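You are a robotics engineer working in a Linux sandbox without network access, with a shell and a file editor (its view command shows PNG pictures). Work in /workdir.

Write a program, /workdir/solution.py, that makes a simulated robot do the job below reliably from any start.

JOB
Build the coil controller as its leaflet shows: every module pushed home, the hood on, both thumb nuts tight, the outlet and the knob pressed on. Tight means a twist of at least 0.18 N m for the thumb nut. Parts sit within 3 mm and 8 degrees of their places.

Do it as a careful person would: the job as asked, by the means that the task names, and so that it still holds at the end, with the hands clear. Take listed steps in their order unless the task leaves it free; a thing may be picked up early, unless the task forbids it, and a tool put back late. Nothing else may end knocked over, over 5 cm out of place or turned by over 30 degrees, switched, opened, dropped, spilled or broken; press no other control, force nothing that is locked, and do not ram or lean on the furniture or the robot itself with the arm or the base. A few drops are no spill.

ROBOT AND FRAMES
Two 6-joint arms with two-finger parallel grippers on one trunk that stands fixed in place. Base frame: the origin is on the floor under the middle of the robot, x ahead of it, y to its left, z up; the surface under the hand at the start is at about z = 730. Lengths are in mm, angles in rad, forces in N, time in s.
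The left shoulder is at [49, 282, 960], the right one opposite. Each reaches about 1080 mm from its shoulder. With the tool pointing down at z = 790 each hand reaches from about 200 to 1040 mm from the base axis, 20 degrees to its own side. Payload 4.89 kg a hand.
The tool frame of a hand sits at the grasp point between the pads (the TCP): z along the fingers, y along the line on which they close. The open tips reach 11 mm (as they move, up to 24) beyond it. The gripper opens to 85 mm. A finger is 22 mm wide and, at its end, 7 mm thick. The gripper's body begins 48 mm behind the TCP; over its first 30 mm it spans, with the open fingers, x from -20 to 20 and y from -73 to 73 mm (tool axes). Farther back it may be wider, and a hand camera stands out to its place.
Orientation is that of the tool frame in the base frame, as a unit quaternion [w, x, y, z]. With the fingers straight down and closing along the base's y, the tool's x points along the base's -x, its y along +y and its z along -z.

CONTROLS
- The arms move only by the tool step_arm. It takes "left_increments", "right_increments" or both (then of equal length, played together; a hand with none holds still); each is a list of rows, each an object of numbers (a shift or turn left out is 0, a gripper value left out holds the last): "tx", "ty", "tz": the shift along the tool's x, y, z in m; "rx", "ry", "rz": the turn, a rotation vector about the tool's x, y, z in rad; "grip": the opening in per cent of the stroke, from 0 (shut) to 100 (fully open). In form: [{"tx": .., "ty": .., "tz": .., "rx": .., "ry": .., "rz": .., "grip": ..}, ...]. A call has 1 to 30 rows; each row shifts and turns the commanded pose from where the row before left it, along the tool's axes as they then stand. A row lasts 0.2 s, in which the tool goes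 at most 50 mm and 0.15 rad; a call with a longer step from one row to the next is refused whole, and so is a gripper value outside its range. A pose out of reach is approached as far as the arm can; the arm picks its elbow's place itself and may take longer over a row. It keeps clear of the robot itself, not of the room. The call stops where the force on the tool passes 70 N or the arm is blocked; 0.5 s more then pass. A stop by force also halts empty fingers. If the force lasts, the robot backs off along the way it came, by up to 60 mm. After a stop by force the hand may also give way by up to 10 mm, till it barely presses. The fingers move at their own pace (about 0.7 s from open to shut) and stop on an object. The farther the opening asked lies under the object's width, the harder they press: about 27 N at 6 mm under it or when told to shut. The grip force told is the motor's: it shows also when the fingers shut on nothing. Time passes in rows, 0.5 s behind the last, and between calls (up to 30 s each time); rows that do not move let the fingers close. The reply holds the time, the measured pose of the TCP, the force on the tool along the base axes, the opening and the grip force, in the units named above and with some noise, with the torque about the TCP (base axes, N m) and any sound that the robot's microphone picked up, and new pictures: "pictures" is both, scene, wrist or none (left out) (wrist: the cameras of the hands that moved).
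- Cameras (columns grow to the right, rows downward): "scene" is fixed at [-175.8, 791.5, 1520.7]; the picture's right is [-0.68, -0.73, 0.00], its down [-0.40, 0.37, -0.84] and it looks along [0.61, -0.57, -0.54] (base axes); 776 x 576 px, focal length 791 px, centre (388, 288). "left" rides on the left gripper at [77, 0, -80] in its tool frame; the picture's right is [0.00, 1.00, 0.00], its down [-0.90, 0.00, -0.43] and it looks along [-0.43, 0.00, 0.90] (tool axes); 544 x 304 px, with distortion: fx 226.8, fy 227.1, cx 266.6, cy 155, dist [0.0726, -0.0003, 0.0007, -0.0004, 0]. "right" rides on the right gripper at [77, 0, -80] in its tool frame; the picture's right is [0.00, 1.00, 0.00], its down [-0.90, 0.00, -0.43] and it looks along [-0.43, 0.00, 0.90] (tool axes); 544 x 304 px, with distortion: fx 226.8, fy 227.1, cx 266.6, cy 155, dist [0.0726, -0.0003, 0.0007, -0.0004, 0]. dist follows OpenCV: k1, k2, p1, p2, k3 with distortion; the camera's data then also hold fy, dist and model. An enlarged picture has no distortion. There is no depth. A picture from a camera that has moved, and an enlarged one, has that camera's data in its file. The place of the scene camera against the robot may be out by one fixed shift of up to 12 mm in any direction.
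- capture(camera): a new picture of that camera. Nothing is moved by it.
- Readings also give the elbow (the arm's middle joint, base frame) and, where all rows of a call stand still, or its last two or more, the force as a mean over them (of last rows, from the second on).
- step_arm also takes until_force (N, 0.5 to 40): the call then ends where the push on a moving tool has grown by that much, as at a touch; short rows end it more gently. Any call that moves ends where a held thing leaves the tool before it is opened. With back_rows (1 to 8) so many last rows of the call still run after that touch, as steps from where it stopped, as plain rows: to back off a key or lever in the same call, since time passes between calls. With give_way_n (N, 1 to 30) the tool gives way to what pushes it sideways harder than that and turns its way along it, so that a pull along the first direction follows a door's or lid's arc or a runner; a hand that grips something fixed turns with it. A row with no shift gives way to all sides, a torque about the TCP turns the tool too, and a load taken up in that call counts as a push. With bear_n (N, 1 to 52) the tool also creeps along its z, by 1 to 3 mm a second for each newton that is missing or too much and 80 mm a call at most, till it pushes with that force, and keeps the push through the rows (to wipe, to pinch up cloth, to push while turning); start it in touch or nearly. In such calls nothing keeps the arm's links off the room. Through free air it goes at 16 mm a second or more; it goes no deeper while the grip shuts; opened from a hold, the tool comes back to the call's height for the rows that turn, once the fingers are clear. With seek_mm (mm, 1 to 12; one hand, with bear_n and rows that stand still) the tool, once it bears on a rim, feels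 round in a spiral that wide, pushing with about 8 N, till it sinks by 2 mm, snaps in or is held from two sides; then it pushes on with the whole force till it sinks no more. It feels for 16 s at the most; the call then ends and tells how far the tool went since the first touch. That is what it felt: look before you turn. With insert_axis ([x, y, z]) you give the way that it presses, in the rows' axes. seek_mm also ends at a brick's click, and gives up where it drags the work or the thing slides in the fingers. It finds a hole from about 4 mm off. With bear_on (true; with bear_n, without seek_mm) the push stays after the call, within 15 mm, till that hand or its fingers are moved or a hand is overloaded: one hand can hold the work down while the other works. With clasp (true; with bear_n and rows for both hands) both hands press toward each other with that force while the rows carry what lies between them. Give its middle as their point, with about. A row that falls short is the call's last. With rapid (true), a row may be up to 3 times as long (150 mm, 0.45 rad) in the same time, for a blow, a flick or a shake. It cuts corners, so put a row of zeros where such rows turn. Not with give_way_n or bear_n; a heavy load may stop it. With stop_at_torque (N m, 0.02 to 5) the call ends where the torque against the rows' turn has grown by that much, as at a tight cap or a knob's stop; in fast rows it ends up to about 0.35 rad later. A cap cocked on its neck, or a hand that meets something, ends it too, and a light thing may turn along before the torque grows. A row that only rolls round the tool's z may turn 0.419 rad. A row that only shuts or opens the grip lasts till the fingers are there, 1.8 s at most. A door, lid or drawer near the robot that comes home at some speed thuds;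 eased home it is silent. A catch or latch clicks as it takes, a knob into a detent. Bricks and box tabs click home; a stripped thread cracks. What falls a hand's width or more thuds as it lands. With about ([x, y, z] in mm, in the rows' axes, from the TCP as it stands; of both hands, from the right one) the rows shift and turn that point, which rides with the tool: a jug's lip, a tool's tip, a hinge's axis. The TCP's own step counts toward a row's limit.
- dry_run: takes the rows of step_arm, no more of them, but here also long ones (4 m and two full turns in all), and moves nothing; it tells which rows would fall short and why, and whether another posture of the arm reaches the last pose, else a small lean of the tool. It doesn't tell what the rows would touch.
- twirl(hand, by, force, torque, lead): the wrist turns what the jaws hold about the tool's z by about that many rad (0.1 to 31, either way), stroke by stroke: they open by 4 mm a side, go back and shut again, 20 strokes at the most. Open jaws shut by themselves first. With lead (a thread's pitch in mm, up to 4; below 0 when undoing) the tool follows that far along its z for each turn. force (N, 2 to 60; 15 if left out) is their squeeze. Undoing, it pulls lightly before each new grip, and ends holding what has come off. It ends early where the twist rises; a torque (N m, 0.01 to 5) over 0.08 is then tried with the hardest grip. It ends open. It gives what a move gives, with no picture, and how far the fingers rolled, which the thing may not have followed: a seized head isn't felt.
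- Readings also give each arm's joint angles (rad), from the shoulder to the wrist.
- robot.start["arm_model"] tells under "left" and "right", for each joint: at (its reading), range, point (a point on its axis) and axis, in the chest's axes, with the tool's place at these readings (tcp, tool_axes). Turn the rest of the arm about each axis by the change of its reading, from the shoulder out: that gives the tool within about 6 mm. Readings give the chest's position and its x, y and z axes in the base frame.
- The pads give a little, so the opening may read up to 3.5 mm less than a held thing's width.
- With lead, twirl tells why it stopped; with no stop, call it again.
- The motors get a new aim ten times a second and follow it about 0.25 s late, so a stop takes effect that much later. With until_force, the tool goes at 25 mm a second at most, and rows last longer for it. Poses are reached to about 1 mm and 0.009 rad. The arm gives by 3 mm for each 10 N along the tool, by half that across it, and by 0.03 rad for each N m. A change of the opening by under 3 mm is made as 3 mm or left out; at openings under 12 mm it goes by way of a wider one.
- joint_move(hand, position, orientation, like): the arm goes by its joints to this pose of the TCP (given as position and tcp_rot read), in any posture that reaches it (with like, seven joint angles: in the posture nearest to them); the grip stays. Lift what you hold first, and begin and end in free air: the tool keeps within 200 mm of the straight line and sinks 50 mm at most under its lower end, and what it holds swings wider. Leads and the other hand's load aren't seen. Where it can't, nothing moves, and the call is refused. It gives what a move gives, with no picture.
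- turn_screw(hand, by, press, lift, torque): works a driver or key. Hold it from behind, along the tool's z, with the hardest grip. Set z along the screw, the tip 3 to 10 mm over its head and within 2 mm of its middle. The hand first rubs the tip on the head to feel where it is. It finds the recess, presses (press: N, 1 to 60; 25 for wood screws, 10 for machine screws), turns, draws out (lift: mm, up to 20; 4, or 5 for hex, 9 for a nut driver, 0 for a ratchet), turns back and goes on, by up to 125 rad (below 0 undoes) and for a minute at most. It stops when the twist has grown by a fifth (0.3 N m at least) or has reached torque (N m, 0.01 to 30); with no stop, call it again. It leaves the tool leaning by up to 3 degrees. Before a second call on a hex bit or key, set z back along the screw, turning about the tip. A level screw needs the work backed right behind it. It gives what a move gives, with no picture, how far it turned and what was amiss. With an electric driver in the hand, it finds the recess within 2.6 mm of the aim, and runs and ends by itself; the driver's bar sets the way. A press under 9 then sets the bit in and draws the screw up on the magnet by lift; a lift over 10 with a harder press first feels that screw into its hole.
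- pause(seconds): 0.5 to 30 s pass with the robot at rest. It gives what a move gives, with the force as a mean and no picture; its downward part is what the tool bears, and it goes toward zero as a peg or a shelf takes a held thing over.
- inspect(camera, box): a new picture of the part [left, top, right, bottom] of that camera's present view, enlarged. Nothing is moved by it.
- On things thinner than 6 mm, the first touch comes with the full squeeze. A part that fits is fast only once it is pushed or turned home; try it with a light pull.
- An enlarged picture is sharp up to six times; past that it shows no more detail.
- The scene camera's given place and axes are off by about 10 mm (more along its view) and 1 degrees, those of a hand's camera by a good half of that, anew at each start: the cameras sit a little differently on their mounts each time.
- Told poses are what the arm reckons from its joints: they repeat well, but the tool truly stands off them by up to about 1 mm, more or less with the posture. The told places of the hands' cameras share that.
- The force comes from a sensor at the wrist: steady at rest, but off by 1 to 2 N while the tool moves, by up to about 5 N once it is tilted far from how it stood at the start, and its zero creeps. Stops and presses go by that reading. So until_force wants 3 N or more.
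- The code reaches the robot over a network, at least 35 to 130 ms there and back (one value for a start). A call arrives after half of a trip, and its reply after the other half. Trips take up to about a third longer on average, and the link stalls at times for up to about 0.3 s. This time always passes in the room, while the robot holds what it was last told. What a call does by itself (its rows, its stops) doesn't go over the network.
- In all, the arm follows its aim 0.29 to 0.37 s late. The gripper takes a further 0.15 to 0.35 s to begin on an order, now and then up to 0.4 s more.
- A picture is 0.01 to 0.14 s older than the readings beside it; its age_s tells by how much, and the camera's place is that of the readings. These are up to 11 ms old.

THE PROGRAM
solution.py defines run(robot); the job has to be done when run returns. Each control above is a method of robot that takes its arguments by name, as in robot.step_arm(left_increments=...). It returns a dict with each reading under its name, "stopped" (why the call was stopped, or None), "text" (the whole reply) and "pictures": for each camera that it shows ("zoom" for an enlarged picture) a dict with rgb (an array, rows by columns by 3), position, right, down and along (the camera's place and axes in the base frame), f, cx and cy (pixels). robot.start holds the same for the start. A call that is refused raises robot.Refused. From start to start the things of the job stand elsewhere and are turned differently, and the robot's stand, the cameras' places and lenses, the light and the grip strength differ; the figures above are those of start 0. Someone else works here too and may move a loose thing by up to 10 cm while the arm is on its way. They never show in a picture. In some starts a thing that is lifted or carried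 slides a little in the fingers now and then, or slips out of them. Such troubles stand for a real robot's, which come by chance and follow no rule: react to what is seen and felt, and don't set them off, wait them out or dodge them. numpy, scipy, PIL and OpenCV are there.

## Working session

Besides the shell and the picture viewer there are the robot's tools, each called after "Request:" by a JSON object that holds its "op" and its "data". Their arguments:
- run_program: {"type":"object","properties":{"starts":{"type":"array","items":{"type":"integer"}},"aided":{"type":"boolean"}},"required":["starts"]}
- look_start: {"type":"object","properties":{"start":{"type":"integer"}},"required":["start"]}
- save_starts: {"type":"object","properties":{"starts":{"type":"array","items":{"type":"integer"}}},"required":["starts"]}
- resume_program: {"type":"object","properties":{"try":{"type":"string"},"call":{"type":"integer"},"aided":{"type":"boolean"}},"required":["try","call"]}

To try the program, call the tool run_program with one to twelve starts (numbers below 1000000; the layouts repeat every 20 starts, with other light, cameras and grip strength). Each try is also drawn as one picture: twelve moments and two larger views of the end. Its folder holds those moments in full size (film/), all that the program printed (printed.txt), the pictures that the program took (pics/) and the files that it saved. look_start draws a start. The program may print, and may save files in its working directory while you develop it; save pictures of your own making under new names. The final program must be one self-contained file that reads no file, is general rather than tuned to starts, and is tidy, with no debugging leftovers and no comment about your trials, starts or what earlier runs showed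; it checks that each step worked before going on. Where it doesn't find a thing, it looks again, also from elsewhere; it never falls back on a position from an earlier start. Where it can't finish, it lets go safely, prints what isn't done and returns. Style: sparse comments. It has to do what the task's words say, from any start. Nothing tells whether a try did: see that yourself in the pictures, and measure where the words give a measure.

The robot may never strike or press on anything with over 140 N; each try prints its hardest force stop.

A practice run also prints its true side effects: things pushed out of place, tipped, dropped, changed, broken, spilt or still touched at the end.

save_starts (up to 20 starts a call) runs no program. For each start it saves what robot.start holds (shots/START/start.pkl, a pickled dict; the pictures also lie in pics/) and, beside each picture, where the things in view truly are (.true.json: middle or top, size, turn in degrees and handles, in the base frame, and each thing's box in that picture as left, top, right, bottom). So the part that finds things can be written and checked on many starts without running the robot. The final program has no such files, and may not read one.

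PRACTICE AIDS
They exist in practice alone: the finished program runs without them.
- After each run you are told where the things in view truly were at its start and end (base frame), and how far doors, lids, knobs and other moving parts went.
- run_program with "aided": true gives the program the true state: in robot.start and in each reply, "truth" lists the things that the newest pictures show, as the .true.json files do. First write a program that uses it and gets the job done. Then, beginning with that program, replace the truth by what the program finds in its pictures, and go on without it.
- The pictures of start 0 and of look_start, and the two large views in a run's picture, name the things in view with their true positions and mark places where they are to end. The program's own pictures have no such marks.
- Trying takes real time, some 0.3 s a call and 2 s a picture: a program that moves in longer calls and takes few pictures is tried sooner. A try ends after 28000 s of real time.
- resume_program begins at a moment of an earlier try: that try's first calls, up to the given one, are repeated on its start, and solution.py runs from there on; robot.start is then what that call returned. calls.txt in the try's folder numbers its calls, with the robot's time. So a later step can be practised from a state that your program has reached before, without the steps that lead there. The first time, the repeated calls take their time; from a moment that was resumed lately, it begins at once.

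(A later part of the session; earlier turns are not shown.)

Request:
{"op": "run_program", "data": {"starts": [6,7,8,10,11,12,13,15,16,19]}}

```text
start 6: the program ran to its end; ended at 1459 s after 579 calls; force stops 0; side effects: none; picture: runs/013_start6/film.png
truly, at the start (base frame, mm): controller hood middle [765.0, -328.0, 777.0], turned -159.0 degrees; power module middle [608.0, 325.0, 757.0], turned -90.0 degrees; heat sink middle [668.0, 267.0, 757.0], turned -90.0 degrees; relay middle [564.0, 169.0, 742.0], turned -105.0 degrees; capacitor middle [668.0, 335.0, 756.0], turned -90.0 degrees; control card middle [728.0, 325.0, 758.0], turned -90.0 degrees; probe module middle [608.0, 225.0, 754.0], turned -90.0 degrees; plug-in fuse middle [568.0, 347.0, 737.0], turned 98.0 degrees; thumb nut middle [592.0, -185.0, 743.0], turned 90.0 degrees; thumb nut middle [600.0, -118.0, 739.0], turned 14.0 degrees; coil outlet middle [591.0, -279.0, 745.0], turned -90.0 degrees; heat knob middle [591.0, -327.0, 744.0], turned -90.0 degrees; module block middle [668.0, 275.0, 738.0], turned -90.0 degrees; hood mat middle [676.0, -257.0, 734.0], turned -90.0 degrees; controller chassis middle [658.0, 30.0, 770.0], turned -90.0 degrees; teal t-shirt middle [701.0, -532.0, 774.0], its own corners (two of the hem, then the upper outer ends) [[693.0, -438.0, 733.0], [720.0, -542.0, 732.0], [572.0, -451.0, 742.0], [760.0, -463.0, 731.0]], the middle of its top edge [669.0, -642.0, 734.0], 12% lying open
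truly, at the end (base frame, mm): controller hood middle [659.0, 29.0, 779.0], turned -90.0 degrees; power module middle [691.0, 71.0, 763.0], turned -90.0 degrees; heat sink middle [692.0, 21.0, 764.0], turned 90.0 degrees; relay middle [692.0, -18.0, 762.0], turned -90.0 degrees; capacitor middle [628.0, 83.0, 763.0], turned -90.0 degrees; control card middle [628.0, 41.0, 764.0], turned 91.0 degrees; probe module middle [629.0, 0.0, 761.0], turned -90.0 degrees; plug-in fuse middle [629.0, -27.0, 758.0], turned 148.0 degrees; thumb nut middle [665.0, -48.0, 808.0], turned -102.0 degrees; thumb nut middle [664.0, 106.0, 808.0], turned 175.0 degrees; heat knob middle [619.0, -17.0, 809.0], turned 90.0 degrees; module block middle [668.0, 275.0, 738.0], turned -90.0 degrees; teal t-shirt middle [701.0, -532.0, 774.0], its own corners (two of the hem, then the upper outer ends) [[693.0, -438.0, 733.0], [720.0, -542.0, 732.0], [572.0, -451.0, 742.0], [760.0, -463.0, 731.0]], the middle of its top edge [669.0, -642.0, 734.0], 12% lying open; hood mat middle [676.0, -257.0, 734.0], turned -90.0 degrees
Trying again: the relay slipped out of the right hand.
The coil controller is built.

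start 7: the program ran to its end; ended at 1682 s after 664 calls; force stops 0; side effects: none; picture: runs/013_start7/film.png
truly, at the start (base frame, mm): controller hood middle [675.0, -208.0, 779.0], turned -95.0 degrees; power module middle [558.0, 325.0, 757.0], turned -90.0 degrees; heat sink middle [618.0, 267.0, 757.0], turned -90.0 degrees; relay middle [731.0, 316.0, 742.0], turned -2.0 degrees; capacitor middle [700.0, 160.0, 740.0], turned 151.0 degrees; control card middle [678.0, 325.0, 758.0], turned -90.0 degrees; probe module middle [471.0, 230.0, 737.0], turned 9.0 degrees; plug-in fuse middle [721.0, 212.0, 737.0], turned -54.0 degrees; thumb nut middle [533.0, -153.0, 743.0], turned 90.0 degrees; thumb nut middle [533.0, -199.0, 743.0], turned 90.0 degrees; coil outlet middle [561.0, -111.0, 741.0], turned 6.0 degrees; heat knob middle [533.0, -295.0, 744.0], turned -90.0 degrees; module block middle [618.0, 275.0, 738.0], turned -90.0 degrees; controller leaflet middle [870.0, 131.0, 863.0], turned -91.0 degrees; hood mat middle [618.0, -225.0, 734.0], turned -90.0 degrees; controller chassis middle [608.0, 30.0, 770.0], turned -90.0 degrees
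truly, at the end (base frame, mm): controller hood middle [608.0, 30.0, 779.0], turned -90.0 degrees; power module middle [642.0, 71.0, 763.0], turned -90.0 degrees; heat sink middle [642.0, 22.0, 764.0], turned 90.0 degrees; relay middle [642.0, -17.0, 762.0], turned -90.0 degrees; capacitor middle [578.0, 84.0, 763.0], turned -90.0 degrees; control card middle [579.0, 41.0, 764.0], turned -90.0 degrees; plug-in fuse middle [579.0, -27.0, 758.0], turned -171.0 degrees; thumb nut middle [614.0, 106.0, 808.0], turned -95.0 degrees; thumb nut middle [615.0, -48.0, 808.0], turned -68.0 degrees; coil outlet middle [570.0, 79.0, 801.0], turned 171.0 degrees; heat knob middle [569.0, -17.0, 809.0], turned 92.0 degrees; module block middle [615.0, 276.0, 738.0], turned -91.0 degrees; teal t-shirt middle [651.0, -532.0, 774.0], its own corners (two of the hem, then the upper outer ends) [[643.0, -438.0, 733.0], [670.0, -542.0, 732.0], [522.0, -451.0, 742.0], [710.0, -463.0, 731.0]], the middle of its top edge [619.0, -642.0, 734.0], 12% lying open; hood mat middle [618.0, -225.0, 734.0], turned -90.0 degrees
Trying again: the control card is no longer where it was.
Trying again: the control card slipped out of the left hand.
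The coil controller is built.

start 8: the program ran to its end; ended at 1484 s after 613 calls; force stops 0; side effects: none; picture: runs/013_start8/film.png
truly, at the start (base frame, mm): controller hood middle [736.0, -235.0, 776.0], turned 25.0 degrees; power module middle [608.0, 425.0, 757.0], turned -90.0 degrees; heat sink middle [764.0, 260.0, 743.0], turned 87.0 degrees; relay middle [728.0, 355.0, 756.0], turned -90.0 degrees; capacitor middle [782.0, 412.0, 740.0], turned 63.0 degrees; control card middle [728.0, 425.0, 758.0], turned -90.0 degrees; probe module middle [608.0, 325.0, 754.0], turned -90.0 degrees; plug-in fuse middle [562.0, 296.0, 737.0], turned -73.0 degrees; thumb nut middle [547.0, -36.0, 739.0], turned 152.0 degrees; thumb nut middle [590.0, -106.0, 743.0], turned 90.0 degrees; coil outlet middle [590.0, -154.0, 745.0], turned -90.0 degrees; heat knob middle [589.0, -202.0, 744.0], turned -90.0 degrees; hood mat middle [675.0, -132.0, 734.0], turned -90.0 degrees; module block middle [668.0, 375.0, 738.0], turned -90.0 degrees; controller chassis middle [658.0, 130.0, 770.0], turned -90.0 degrees
truly, at the end (base frame, mm): controller hood middle [658.0, 129.0, 779.0], turned -89.0 degrees; power module middle [691.0, 172.0, 763.0], turned -89.0 degrees; heat sink middle [691.0, 122.0, 764.0], turned 90.0 degrees; relay middle [692.0, 82.0, 763.0], turned -89.0 degrees; capacitor middle [628.0, 183.0, 763.0], turned -89.0 degrees; control card middle [628.0, 141.0, 765.0], turned 91.0 degrees; probe module middle [628.0, 100.0, 761.0], turned -90.0 degrees; plug-in fuse middle [629.0, 73.0, 758.0], turned 177.0 degrees; thumb nut middle [663.0, 206.0, 808.0], turned -44.0 degrees; thumb nut middle [665.0, 52.0, 808.0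], turned -123.0 degrees; coil outlet middle [620.0, 178.0, 801.0], turned 90.0 degrees; heat knob middle [619.0, 82.0, 809.0], turned 92.0 degrees; module block middle [668.0, 375.0, 738.0], turned -90.0 degrees; teal t-shirt middle [701.0, -432.0, 774.0], its own corners (two of the hem, then the upper outer ends) [[693.0, -338.0, 733.0], [720.0, -442.0, 732.0], [572.0, -351.0, 742.0], [760.0, -363.0, 731.0]], the middle of its top edge [669.0, -542.0, 734.0], 12% lying open
Trying again: the heat sink slipped out of the left hand.
Trying again: the power module slipped out of the left hand.
Trying again: the control card slipped out of the left hand.
The coil controller is built.

start 10: the program ran to its end; ended at 1432 s after 578 calls; force stops 0; side effects: none; picture: runs/013_start10/film.png
truly, at the start (base frame, mm): controller hood middle [669.0, -125.0, 779.0], turned -90.0 degrees; power module middle [558.0, 425.0, 757.0], turned -90.0 degrees; heat sink middle [585.0, 246.0, 743.0], turned 175.0 degrees; relay middle [678.0, 355.0, 756.0], turned -90.0 degrees; capacitor middle [760.0, 425.0, 740.0], turned 7.0 degrees; control card middle [678.0, 425.0, 758.0], turned -90.0 degrees; probe module middle [721.0, 256.0, 737.0], turned 53.0 degrees; plug-in fuse middle [515.0, 326.0, 737.0], turned -132.0 degrees; thumb nut middle [544.0, -53.0, 743.0], turned 90.0 degrees; thumb nut middle [544.0, -99.0, 743.0], turned 90.0 degrees; coil outlet middle [544.0, -147.0, 745.0], turned -90.0 degrees; heat knob middle [544.0, -195.0, 744.0], turned -90.0 degrees; hood mat middle [629.0, -125.0, 734.0], turned -90.0 degrees; module block middle [618.0, 375.0, 738.0], turned -90.0 degrees; teal t-shirt middle [651.0, -432.0, 774.0],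 its own corners (two of the hem, then the upper outer ends) [[643.0, -338.0, 733.0], [670.0, -442.0, 732.0], [522.0, -351.0, 742.0], [710.0, -363.0, 731.0]], the middle of its top edge [619.0, -542.0, 734.0], 12% lying open; controller chassis middle [608.0, 130.0, 770.0], turned -90.0 degrees
truly, at the end (base frame, mm): controller hood middle [608.0, 131.0, 779.0], turned -90.0 degrees; power module middle [641.0, 172.0, 763.0], turned -90.0 degrees; heat sink middle [641.0, 122.0, 764.0], turned -89.0 degrees; relay middle [641.0, 83.0, 762.0], turned -90.0 degrees; capacitor middle [578.0, 185.0, 763.0], turned -90.0 degrees; control card middle [578.0, 143.0, 764.0], turned 90.0 degrees; probe module middle [578.0, 102.0, 760.0], turned -89.0 degrees; plug-in fuse middle [578.0, 74.0, 758.0], turned -176.0 degrees; thumb nut middle [614.0, 207.0, 808.0], turned -101.0 degrees; thumb nut middle [614.0, 53.0, 808.0], turned -121.0 degrees; coil outlet middle [570.0, 181.0, 801.0], turned 90.0 degrees; heat knob middle [568.0, 85.0, 809.0], turned 91.0 degrees; module block middle [622.0, 375.0, 738.0], turned -89.0 degrees; teal t-shirt middle [651.0, -432.0, 774.0], its own corners (two of the hem, then the upper outer ends) [[643.0, -338.0, 733.0], [670.0, -442.0, 732.0], [522.0, -351.0, 742.0], [710.0, -363.0, 731.0]], the middle of its top edge [619.0, -542.0, 734.0], 12% lying open; controller chassis middle [608.0, 130.0, 770.0], turned -90.0 degrees
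Trying again: the thumb nut slipped out of the right hand.
The coil controller is built.

start 11: the program ran to its end; ended at 1459 s after 568 calls; force stops 0; side effects: none; picture: runs/013_start11/film.png
truly, at the start (base frame, mm): controller hood middle [663.0, -248.0, 779.0], turned -89.0 degrees; power module middle [558.0, 325.0, 757.0], turned -90.0 degrees; heat sink middle [618.0, 267.0, 757.0], turned -90.0 degrees; relay middle [759.0, 295.0, 742.0], turned -20.0 degrees; capacitor middle [726.0, 182.0, 740.0], turned -5.0 degrees; control card middle [678.0, 325.0, 758.0], turned -90.0 degrees; probe module middle [558.0, 225.0, 754.0], turned -90.0 degrees; plug-in fuse middle [514.0, 221.0, 737.0], turned -159.0 degrees; thumb nut middle [536.0, -180.0, 743.0], turned 91.0 degrees; thumb nut middle [537.0, -226.0, 743.0], turned 91.0 degrees; coil outlet middle [539.0, -274.0, 745.0], turned -89.0 degrees; heat knob middle [540.0, -322.0, 744.0], turned -89.0 degrees; module block middle [618.0, 275.0, 738.0], turned -90.0 degrees; controller chassis middle [608.0, 30.0, 770.0], turned -90.0 degrees; hood mat middle [623.0, -249.0, 734.0], turned -89.0 degrees; controller leaflet middle [870.0, 15.0, 863.0], turned -90.0 degrees
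truly, at the end (base frame, mm): controller hood middle [606.0, 31.0, 779.0], turned -90.0 degrees; power module middle [640.0, 72.0, 763.0], turned -90.0 degrees; heat sink middle [640.0, 22.0, 764.0], turned 90.0 degrees; relay middle [640.0, -16.0, 762.0], turned -90.0 degrees; capacitor middle [577.0, 84.0, 763.0], turned 90.0 degrees; control card middle [577.0, 42.0, 764.0], turned 90.0 degrees; probe module middle [577.0, 1.0, 760.0], turned -90.0 degrees; plug-in fuse middle [577.0, -26.0, 758.0], turned 163.0 degrees; thumb nut middle [613.0, -47.0, 808.0], turned -98.0 degrees; heat knob middle [567.0, -15.0, 809.0], turned 91.0 degrees; module block middle [618.0, 275.0, 738.0], turned -90.0 degrees; teal t-shirt middle [651.0, -532.0, 774.0], its own corners (two of the hem, then the upper outer ends) [[643.0, -438.0, 733.0], [670.0, -542.0, 732.0], [522.0, -451.0, 742.0], [710.0, -463.0, 731.0]], the middle of its top edge [619.0, -642.0, 734.0], 12% lying open; hood mat middle [623.0, -249.0, 734.0], turned -89.0 degrees
The coil controller is built.

start 12: the program ran to its end; ended at 1490 s after 603 calls; force stops 0; side effects: none; picture: runs/013_start12/film.png
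truly, at the start (base frame, mm): controller hood middle [738.0, -279.0, 779.0], turned 174.0 degrees; power module middle [558.0, 325.0, 757.0], turned -90.0 degrees; heat sink middle [527.0, 159.0, 743.0], turned 170.0 degrees; relay middle [678.0, 255.0, 756.0], turned -90.0 degrees; capacitor middle [772.0, 355.0, 740.0], turned -160.0 degrees; control card middle [678.0, 325.0, 758.0], turned -90.0 degrees; probe module middle [516.0, 263.0, 737.0], turned -176.0 degrees; plug-in fuse middle [603.0, 386.0, 737.0], turned 81.0 degrees; thumb nut middle [535.0, -166.0, 743.0], turned 91.0 degrees; thumb nut middle [666.0, -122.0, 739.0], turned 140.0 degrees; coil outlet middle [537.0, -260.0, 745.0], turned -89.0 degrees; heat knob middle [537.0, -308.0, 744.0], turned -89.0 degrees; module block middle [618.0, 275.0, 738.0], turned -90.0 degrees; hood mat middle [621.0, -236.0, 734.0], turned -89.0 degrees; teal t-shirt middle [651.0, -532.0, 774.0], its own corners (two of the hem, then the upper outer ends) [[643.0, -438.0, 733.0], [670.0, -542.0, 732.0], [522.0, -451.0, 742.0], [710.0, -463.0, 731.0]], the middle of its top edge [619.0, -642.0, 734.0], 12% lying open; controller chassis middle [608.0, 30.0, 770.0], turned -90.0 degrees
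truly, at the end (base frame, mm): controller hood middle [609.0, 31.0, 779.0], turned -90.0 degrees; power module middle [642.0, 72.0, 763.0], turned -90.0 degrees; heat sink middle [641.0, 22.0, 764.0], turned 89.0 degrees; relay middle [641.0, -17.0, 762.0], turned -90.0 degrees; capacitor middle [579.0, 85.0, 763.0], turned -90.0 degrees; control card middle [578.0, 42.0, 764.0], turned 90.0 degrees; probe module middle [578.0, 1.0, 761.0], turned -90.0 degrees; plug-in fuse middle [578.0, -26.0, 758.0], turned -138.0 degrees; thumb nut middle [614.0, -47.0, 808.0], turned -120.0 degrees; thumb nut middle [615.0, 107.0, 808.0], turned -68.0 degrees; heat knob middle [569.0, -15.0, 809.0], turned 91.0 degrees; module block middle [618.0, 275.0, 738.0], turned -90.0 degrees; teal t-shirt middle [651.0, -532.0, 774.0], its own corners (two of the hem, then the upper outer ends) [[643.0, -438.0, 733.0], [670.0, -542.0, 732.0], [522.0, -451.0, 742.0], [710.0, -463.0, 731.0]], the middle of its top edge [619.0, -642.0, 734.0], 12% lying open; hood mat middle [621.0, -236.0, 734.0], turned -89.0 degrees
The coil controller is built.

start 13: the program ran to its end; ended at 1522 s after 614 calls; force stops 0; side effects: none; picture: runs/013_start13/film.png
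truly, at the start (base frame, mm): controller hood middle [709.0, -241.0, 779.0], turned -2.0 degrees; power module middle [608.0, 375.0, 757.0], turned -90.0 degrees; heat sink middle [668.0, 317.0, 757.0], turned -90.0 degrees; relay middle [761.0, 210.0, 742.0], turned -94.0 degrees; capacitor middle [668.0, 385.0, 756.0], turned -90.0 degrees; control card middle [728.0, 375.0, 758.0], turned -90.0 degrees; probe module middle [526.0, 257.0, 737.0], turned 8.0 degrees; plug-in fuse middle [668.0, 435.0, 737.0], turned 59.0 degrees; thumb nut middle [592.0, -117.0, 743.0], turned 89.0 degrees; thumb nut middle [591.0, -163.0, 743.0], turned 89.0 degrees; coil outlet middle [591.0, -211.0, 745.0], turned -91.0 degrees; heat knob middle [590.0, -259.0, 744.0], turned -91.0 degrees; hood mat middle [676.0, -190.0, 734.0], turned -91.0 degrees; module block middle [668.0, 325.0, 738.0], turned -90.0 degrees; teal t-shirt middle [701.0, -482.0, 774.0], its own corners (two of the hem, then the upper outer ends) [[693.0, -388.0, 733.0], [720.0, -492.0, 732.0], [572.0, -401.0, 742.0], [760.0, -413.0, 731.0]], the middle of its top edge [669.0, -592.0, 734.0], 12% lying open; controller chassis middle [658.0, 80.0, 770.0], turned -90.0 degrees
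truly, at the end (base frame, mm): controller hood middle [659.0, 80.0, 779.0], turned -90.0 degrees; power module middle [692.0, 122.0, 763.0], turned -90.0 degrees; heat sink middle [691.0, 72.0, 764.0], turned 90.0 degrees; relay middle [691.0, 33.0, 762.0], turned -90.0 degrees; capacitor middle [629.0, 134.0, 763.0], turned -90.0 degrees; control card middle [628.0, 92.0, 764.0], turned 90.0 degrees; probe module middle [628.0, 51.0, 761.0], turned -89.0 degrees; plug-in fuse middle [628.0, 24.0, 758.0], turned -165.0 degrees; thumb nut middle [665.0, 157.0, 808.0], turned -122.0 degrees; thumb nut middle [664.0, 3.0, 808.0], turned -125.0 degrees; coil outlet middle [621.0, 130.0, 801.0], turned 89.0 degrees; heat knob middle [618.0, 34.0, 809.0], turned 90.0 degrees; module block middle [668.0, 324.0, 738.0], turned -90.0 degrees; teal t-shirt middle [701.0, -482.0, 774.0], its own corners (two of the hem, then the upper outer ends) [[693.0, -388.0, 733.0], [720.0, -492.0, 732.0], [572.0, -401.0, 742.0], [760.0, -413.0, 731.0]], the middle of its top edge [669.0, -592.0, 734.0], 12% lying open; hood mat middle [676.0, -190.0, 734.0], turned -91.0 degrees
Trying again: the fingers met something at the fuse.
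Trying again: the fingers met something at the fuse.
Trying again: the hood is no longer where it was.
Trying again: the hood is no longer where it was.
Trying again: the hood is no longer where it was.
The coil controller is built.

start 15: the program ran to its end; ended at 1367 s after 551 calls; force stops 0; side effects: none; picture: runs/013_start15/film.png
truly, at the start (base frame, mm): controller hood middle [730.0, -362.0, 776.0], turned 20.0 degrees; power module middle [608.0, 275.0, 757.0], turned -90.0 degrees; heat sink middle [668.0, 217.0, 757.0], turned -90.0 degrees; relay middle [728.0, 205.0, 756.0], turned -90.0 degrees; capacitor middle [668.0, 285.0, 756.0], turned -90.0 degrees; control card middle [728.0, 275.0, 758.0], turned -90.0 degrees; probe module middle [447.0, 173.0, 737.0], turned 158.0 degrees; plug-in fuse middle [731.0, 116.0, 737.0], turned -145.0 degrees; thumb nut middle [597.0, -188.0, 743.0], turned 85.0 degrees; thumb nut middle [592.0, -234.0, 743.0], turned 85.0 degrees; coil outlet middle [588.0, -282.0, 745.0], turned -95.0 degrees; heat knob middle [583.0, -330.0, 744.0], turned -95.0 degrees; module block middle [668.0, 225.0, 738.0], turned -90.0 degrees; hood mat middle [675.0, -268.0, 734.0], turned -95.0 degrees; controller chassis middle [658.0, -20.0, 770.0], turned -90.0 degrees; teal t-shirt middle [701.0, -582.0, 774.0], its own corners (two of the hem, then the upper outer ends) [[693.0, -488.0, 733.0], [720.0, -592.0, 732.0], [572.0, -501.0, 742.0], [760.0, -513.0, 731.0]], the middle of its top edge [669.0, -692.0, 734.0], 12% lying open
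truly, at the end (base frame, mm): controller hood middle [659.0, -21.0, 779.0], turned -90.0 degrees; power module middle [692.0, 21.0, 763.0], turned -90.0 degrees; heat sink middle [692.0, -29.0, 764.0], turned 89.0 degrees; relay middle [692.0, -68.0, 763.0], turned -90.0 degrees; capacitor middle [629.0, 33.0, 763.0], turned -90.0 degrees; control card middle [629.0, -8.0, 764.0], turned 90.0 degrees; probe module middle [629.0, -49.0, 761.0], turned -89.0 degrees; plug-in fuse middle [629.0, -77.0, 759.0], turned -176.0 degrees; thumb nut middle [665.0, 56.0, 808.0], turned -126.0 degrees; thumb nut middle [665.0, -98.0, 808.0], turned -127.0 degrees; coil outlet middle [621.0, 30.0, 801.0], turned 83.0 degrees; heat knob middle [619.0, -66.0, 809.0], turned 89.0 degrees; hood mat middle [674.0, -268.0, 734.0], turned -95.0 degrees; module block middle [666.0, 232.0, 738.0], turned -89.0 degrees; teal t-shirt middle [701.0, -582.0, 774.0], its own corners (two of the hem, then the upper outer ends) [[693.0, -488.0, 733.0], [720.0, -592.0, 732.0], [572.0, -501.0, 742.0], [760.0, -513.0, 731.0]], the middle of its top edge [669.0, -692.0, 734.0], 12% lying open
Trying again: the control card is no longer where it was.
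Trying again: the capacitor is no longer where it was.
The coil controller is built.

start 16: the program ran to its end; ended at 1913 s after 746 calls; force stops 0; side effects: none; picture: runs/013_start16/film.png
truly, at the start (base frame, mm): controller hood middle [713.0, -257.0, 779.0], turned 100.0 degrees; power module middle [751.0, 231.0, 757.0], turned 14.0 degrees; heat sink middle [785.0, 99.0, 743.0], turned 20.0 degrees; relay middle [728.0, 305.0, 756.0], turned -90.0 degrees; capacitor middle [514.0, 331.0, 740.0], turned 63.0 degrees; control card middle [728.0, 375.0, 758.0], turned -90.0 degrees; probe module middle [552.0, 214.0, 737.0], turned 88.0 degrees; plug-in fuse middle [668.0, 257.0, 752.0], turned -90.0 degrees; thumb nut middle [601.0, -95.0, 743.0], turned 87.0 degrees; thumb nut middle [599.0, -141.0, 743.0], turned 87.0 degrees; coil outlet middle [597.0, -189.0, 745.0], turned -93.0 degrees; heat knob middle [595.0, -237.0, 744.0], turned -93.0 degrees; hood mat middle [683.0, -171.0, 734.0], turned -93.0 degrees; module block middle [668.0, 325.0, 738.0], turned -90.0 degrees; controller chassis middle [658.0, 80.0, 770.0], turned -90.0 degrees; teal t-shirt middle [701.0, -482.0, 774.0], its own corners (two of the hem, then the upper outer ends) [[693.0, -388.0, 733.0], [720.0, -492.0, 732.0], [572.0, -401.0, 742.0], [760.0, -413.0, 731.0]], the middle of its top edge [669.0, -592.0, 734.0], 12% lying open
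truly, at the end (base frame, mm): controller hood middle [658.0, 81.0, 779.0], turned -90.0 degrees; power module middle [691.0, 122.0, 763.0], turned -89.0 degrees; heat sink middle [691.0, 73.0, 764.0], turned -90.0 degrees; relay middle [691.0, 33.0, 763.0], turned -89.0 degrees; capacitor middle [627.0, 135.0, 763.0], turned -89.0 degrees; control card middle [628.0, 92.0, 764.0], turned 90.0 degrees; probe module middle [628.0, 51.0, 760.0], turned -90.0 degrees; plug-in fuse middle [628.0, 24.0, 758.0], turned 61.0 degrees; thumb nut middle [663.0, 157.0, 808.0], turned -124.0 degrees; thumb nut middle [665.0, 3.0, 808.0], turned -102.0 degrees; coil outlet middle [620.0, 131.0, 801.0], turned 88.0 degrees; heat knob middle [618.0, 35.0, 809.0], turned 88.0 degrees; module block middle [668.0, 325.0, 738.0], turned -90.0 degrees; teal t-shirt middle [701.0, -482.0, 774.0], its own corners (two of the hem, then the upper outer ends) [[693.0, -388.0, 733.0], [720.0, -492.0, 732.0], [572.0, -401.0, 742.0], [760.0, -413.0, 731.0]], the middle of its top edge [669.0, -592.0, 734.0], 12% lying open
Trying again: the heat sink slipped out of the left hand.
Trying again: the heat sink slipped out of the right hand.
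Trying again: the heat sink is no longer where it was.
Trying again: the fuse slipped out of the left hand.
Trying again: the fuse slipped out of the left hand.
The coil controller is built.

start 19: the program ran to its end; ended at 1338 s after 567 calls; force stops 0; side effects: none; picture: runs/013_start19/film.png
truly, at the start (base frame, mm): controller hood middle [671.0, -273.0, 779.0], turned 96.0 degrees; power module middle [558.0, 325.0, 757.0], turned -90.0 degrees; heat sink middle [613.0, 391.0, 743.0], turned 100.0 degrees; relay middle [725.0, 262.0, 745.0], turned 119.0 degrees; capacitor middle [618.0, 335.0, 756.0], turned -90.0 degrees; control card middle [678.0, 325.0, 758.0], turned -90.0 degrees; probe module middle [438.0, 249.0, 737.0], turned -172.0 degrees; plug-in fuse middle [618.0, 207.0, 752.0], turned -90.0 degrees; thumb nut middle [538.0, -161.0, 743.0], turned 91.0 degrees; thumb nut middle [498.0, -121.0, 739.0], turned -90.0 degrees; coil outlet middle [539.0, -255.0, 745.0], turned -89.0 degrees; heat knob middle [539.0, -303.0, 744.0], turned -89.0 degrees; module block middle [618.0, 275.0, 738.0], turned -90.0 degrees; hood mat middle [624.0, -232.0, 734.0], turned -89.0 degrees; teal t-shirt middle [651.0, -531.0, 774.0], its own corners (two of the hem, then the upper outer ends) [[643.0, -438.0, 733.0], [670.0, -542.0, 732.0], [522.0, -451.0, 742.0], [710.0, -463.0, 731.0]], the middle of its top edge [619.0, -642.0, 734.0], 12% lying open; controller chassis middle [608.0, 30.0, 770.0], turned -90.0 degrees
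truly, at the end (base frame, mm): controller hood middle [609.0, 31.0, 779.0], turned -90.0 degrees; power module middle [642.0, 72.0, 763.0], turned -90.0 degrees; heat sink middle [641.0, 22.0, 764.0], turned 90.0 degrees; relay middle [641.0, -16.0, 763.0], turned -90.0 degrees; capacitor middle [579.0, 84.0, 763.0], turned -90.0 degrees; control card middle [579.0, 43.0, 764.0], turned 90.0 degrees; plug-in fuse middle [578.0, -26.0, 758.0], turned -90.0 degrees; thumb nut middle [614.0, -47.0, 808.0], turned -121.0 degrees; thumb nut middle [615.0, 107.0, 808.0], turned 40.0 degrees; coil outlet middle [571.0, 81.0, 801.0], turned 90.0 degrees; heat knob middle [569.0, -15.0, 809.0], turned 90.0 degrees; module block middle [618.0, 275.0, 738.0], turned -90.0 degrees; teal t-shirt middle [651.0, -531.0, 774.0], its own corners (two of the hem, then the upper outer ends) [[643.0, -438.0, 733.0], [670.0, -542.0, 732.0], [522.0, -451.0, 742.0], [710.0, -463.0, 731.0]], the middle of its top edge [619.0, -642.0, 734.0], 12% lying open; hood mat middle [624.0, -232.0, 734.0], turned -89.0 degrees
The coil controller is built.
```

```bash
cd /workdir && ls && wc -l src/*.py solution.py && cat build.py && cat dev/l.sh && ls runs | tail -15
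```

```text
__pycache__
build.py
dev
log.txt
pics
runs
shots
solution.py
src
start0
truth.py
   230 src/a_geom.py
   280 src/b_vision.py
   153 src/c_things.py
   144 src/c_zfind.py
   240 src/d_hand.py
    79 src/e_cell.py
   211 src/f_search.py
   155 src/g_grasps.py
   298 src/h_job.py
  1847 solution.py
  3637 total
import sys,glob,re
src='\n\n'.join(open(f).read() for f in sorted(glob.glob('/workdir/src/*.py')))
if sys.argv[1:]==['clean']:
    src=''.join(l for l in src.splitlines(True) if not l.rstrip().endswith('#dbg'))
else:
    for f in sys.argv[1:]: src+='\n\n'+open(f).read()
    src+='\n\n'+open('/workdir/dev/shim.py').read()
open('/workdir/solution.py','w').write(src); compile(src,'s','exec'); print(len(src.splitlines()),'lines')
#!/bin/bash
cut -c1-260 /workdir/runs/$1/log.txt | grep -v "~ step_arm \['stopped in row [0-9]* (.* hand): FORCE'\]" | sed 's/array//g; s/  */ /g'
011_start2
011_start3
011_start5
011_start9
012_start9
013_start10
013_start11
013_start12
013_start13
013_start15
013_start16
013_start19
013_start6
013_start7
013_start8
```

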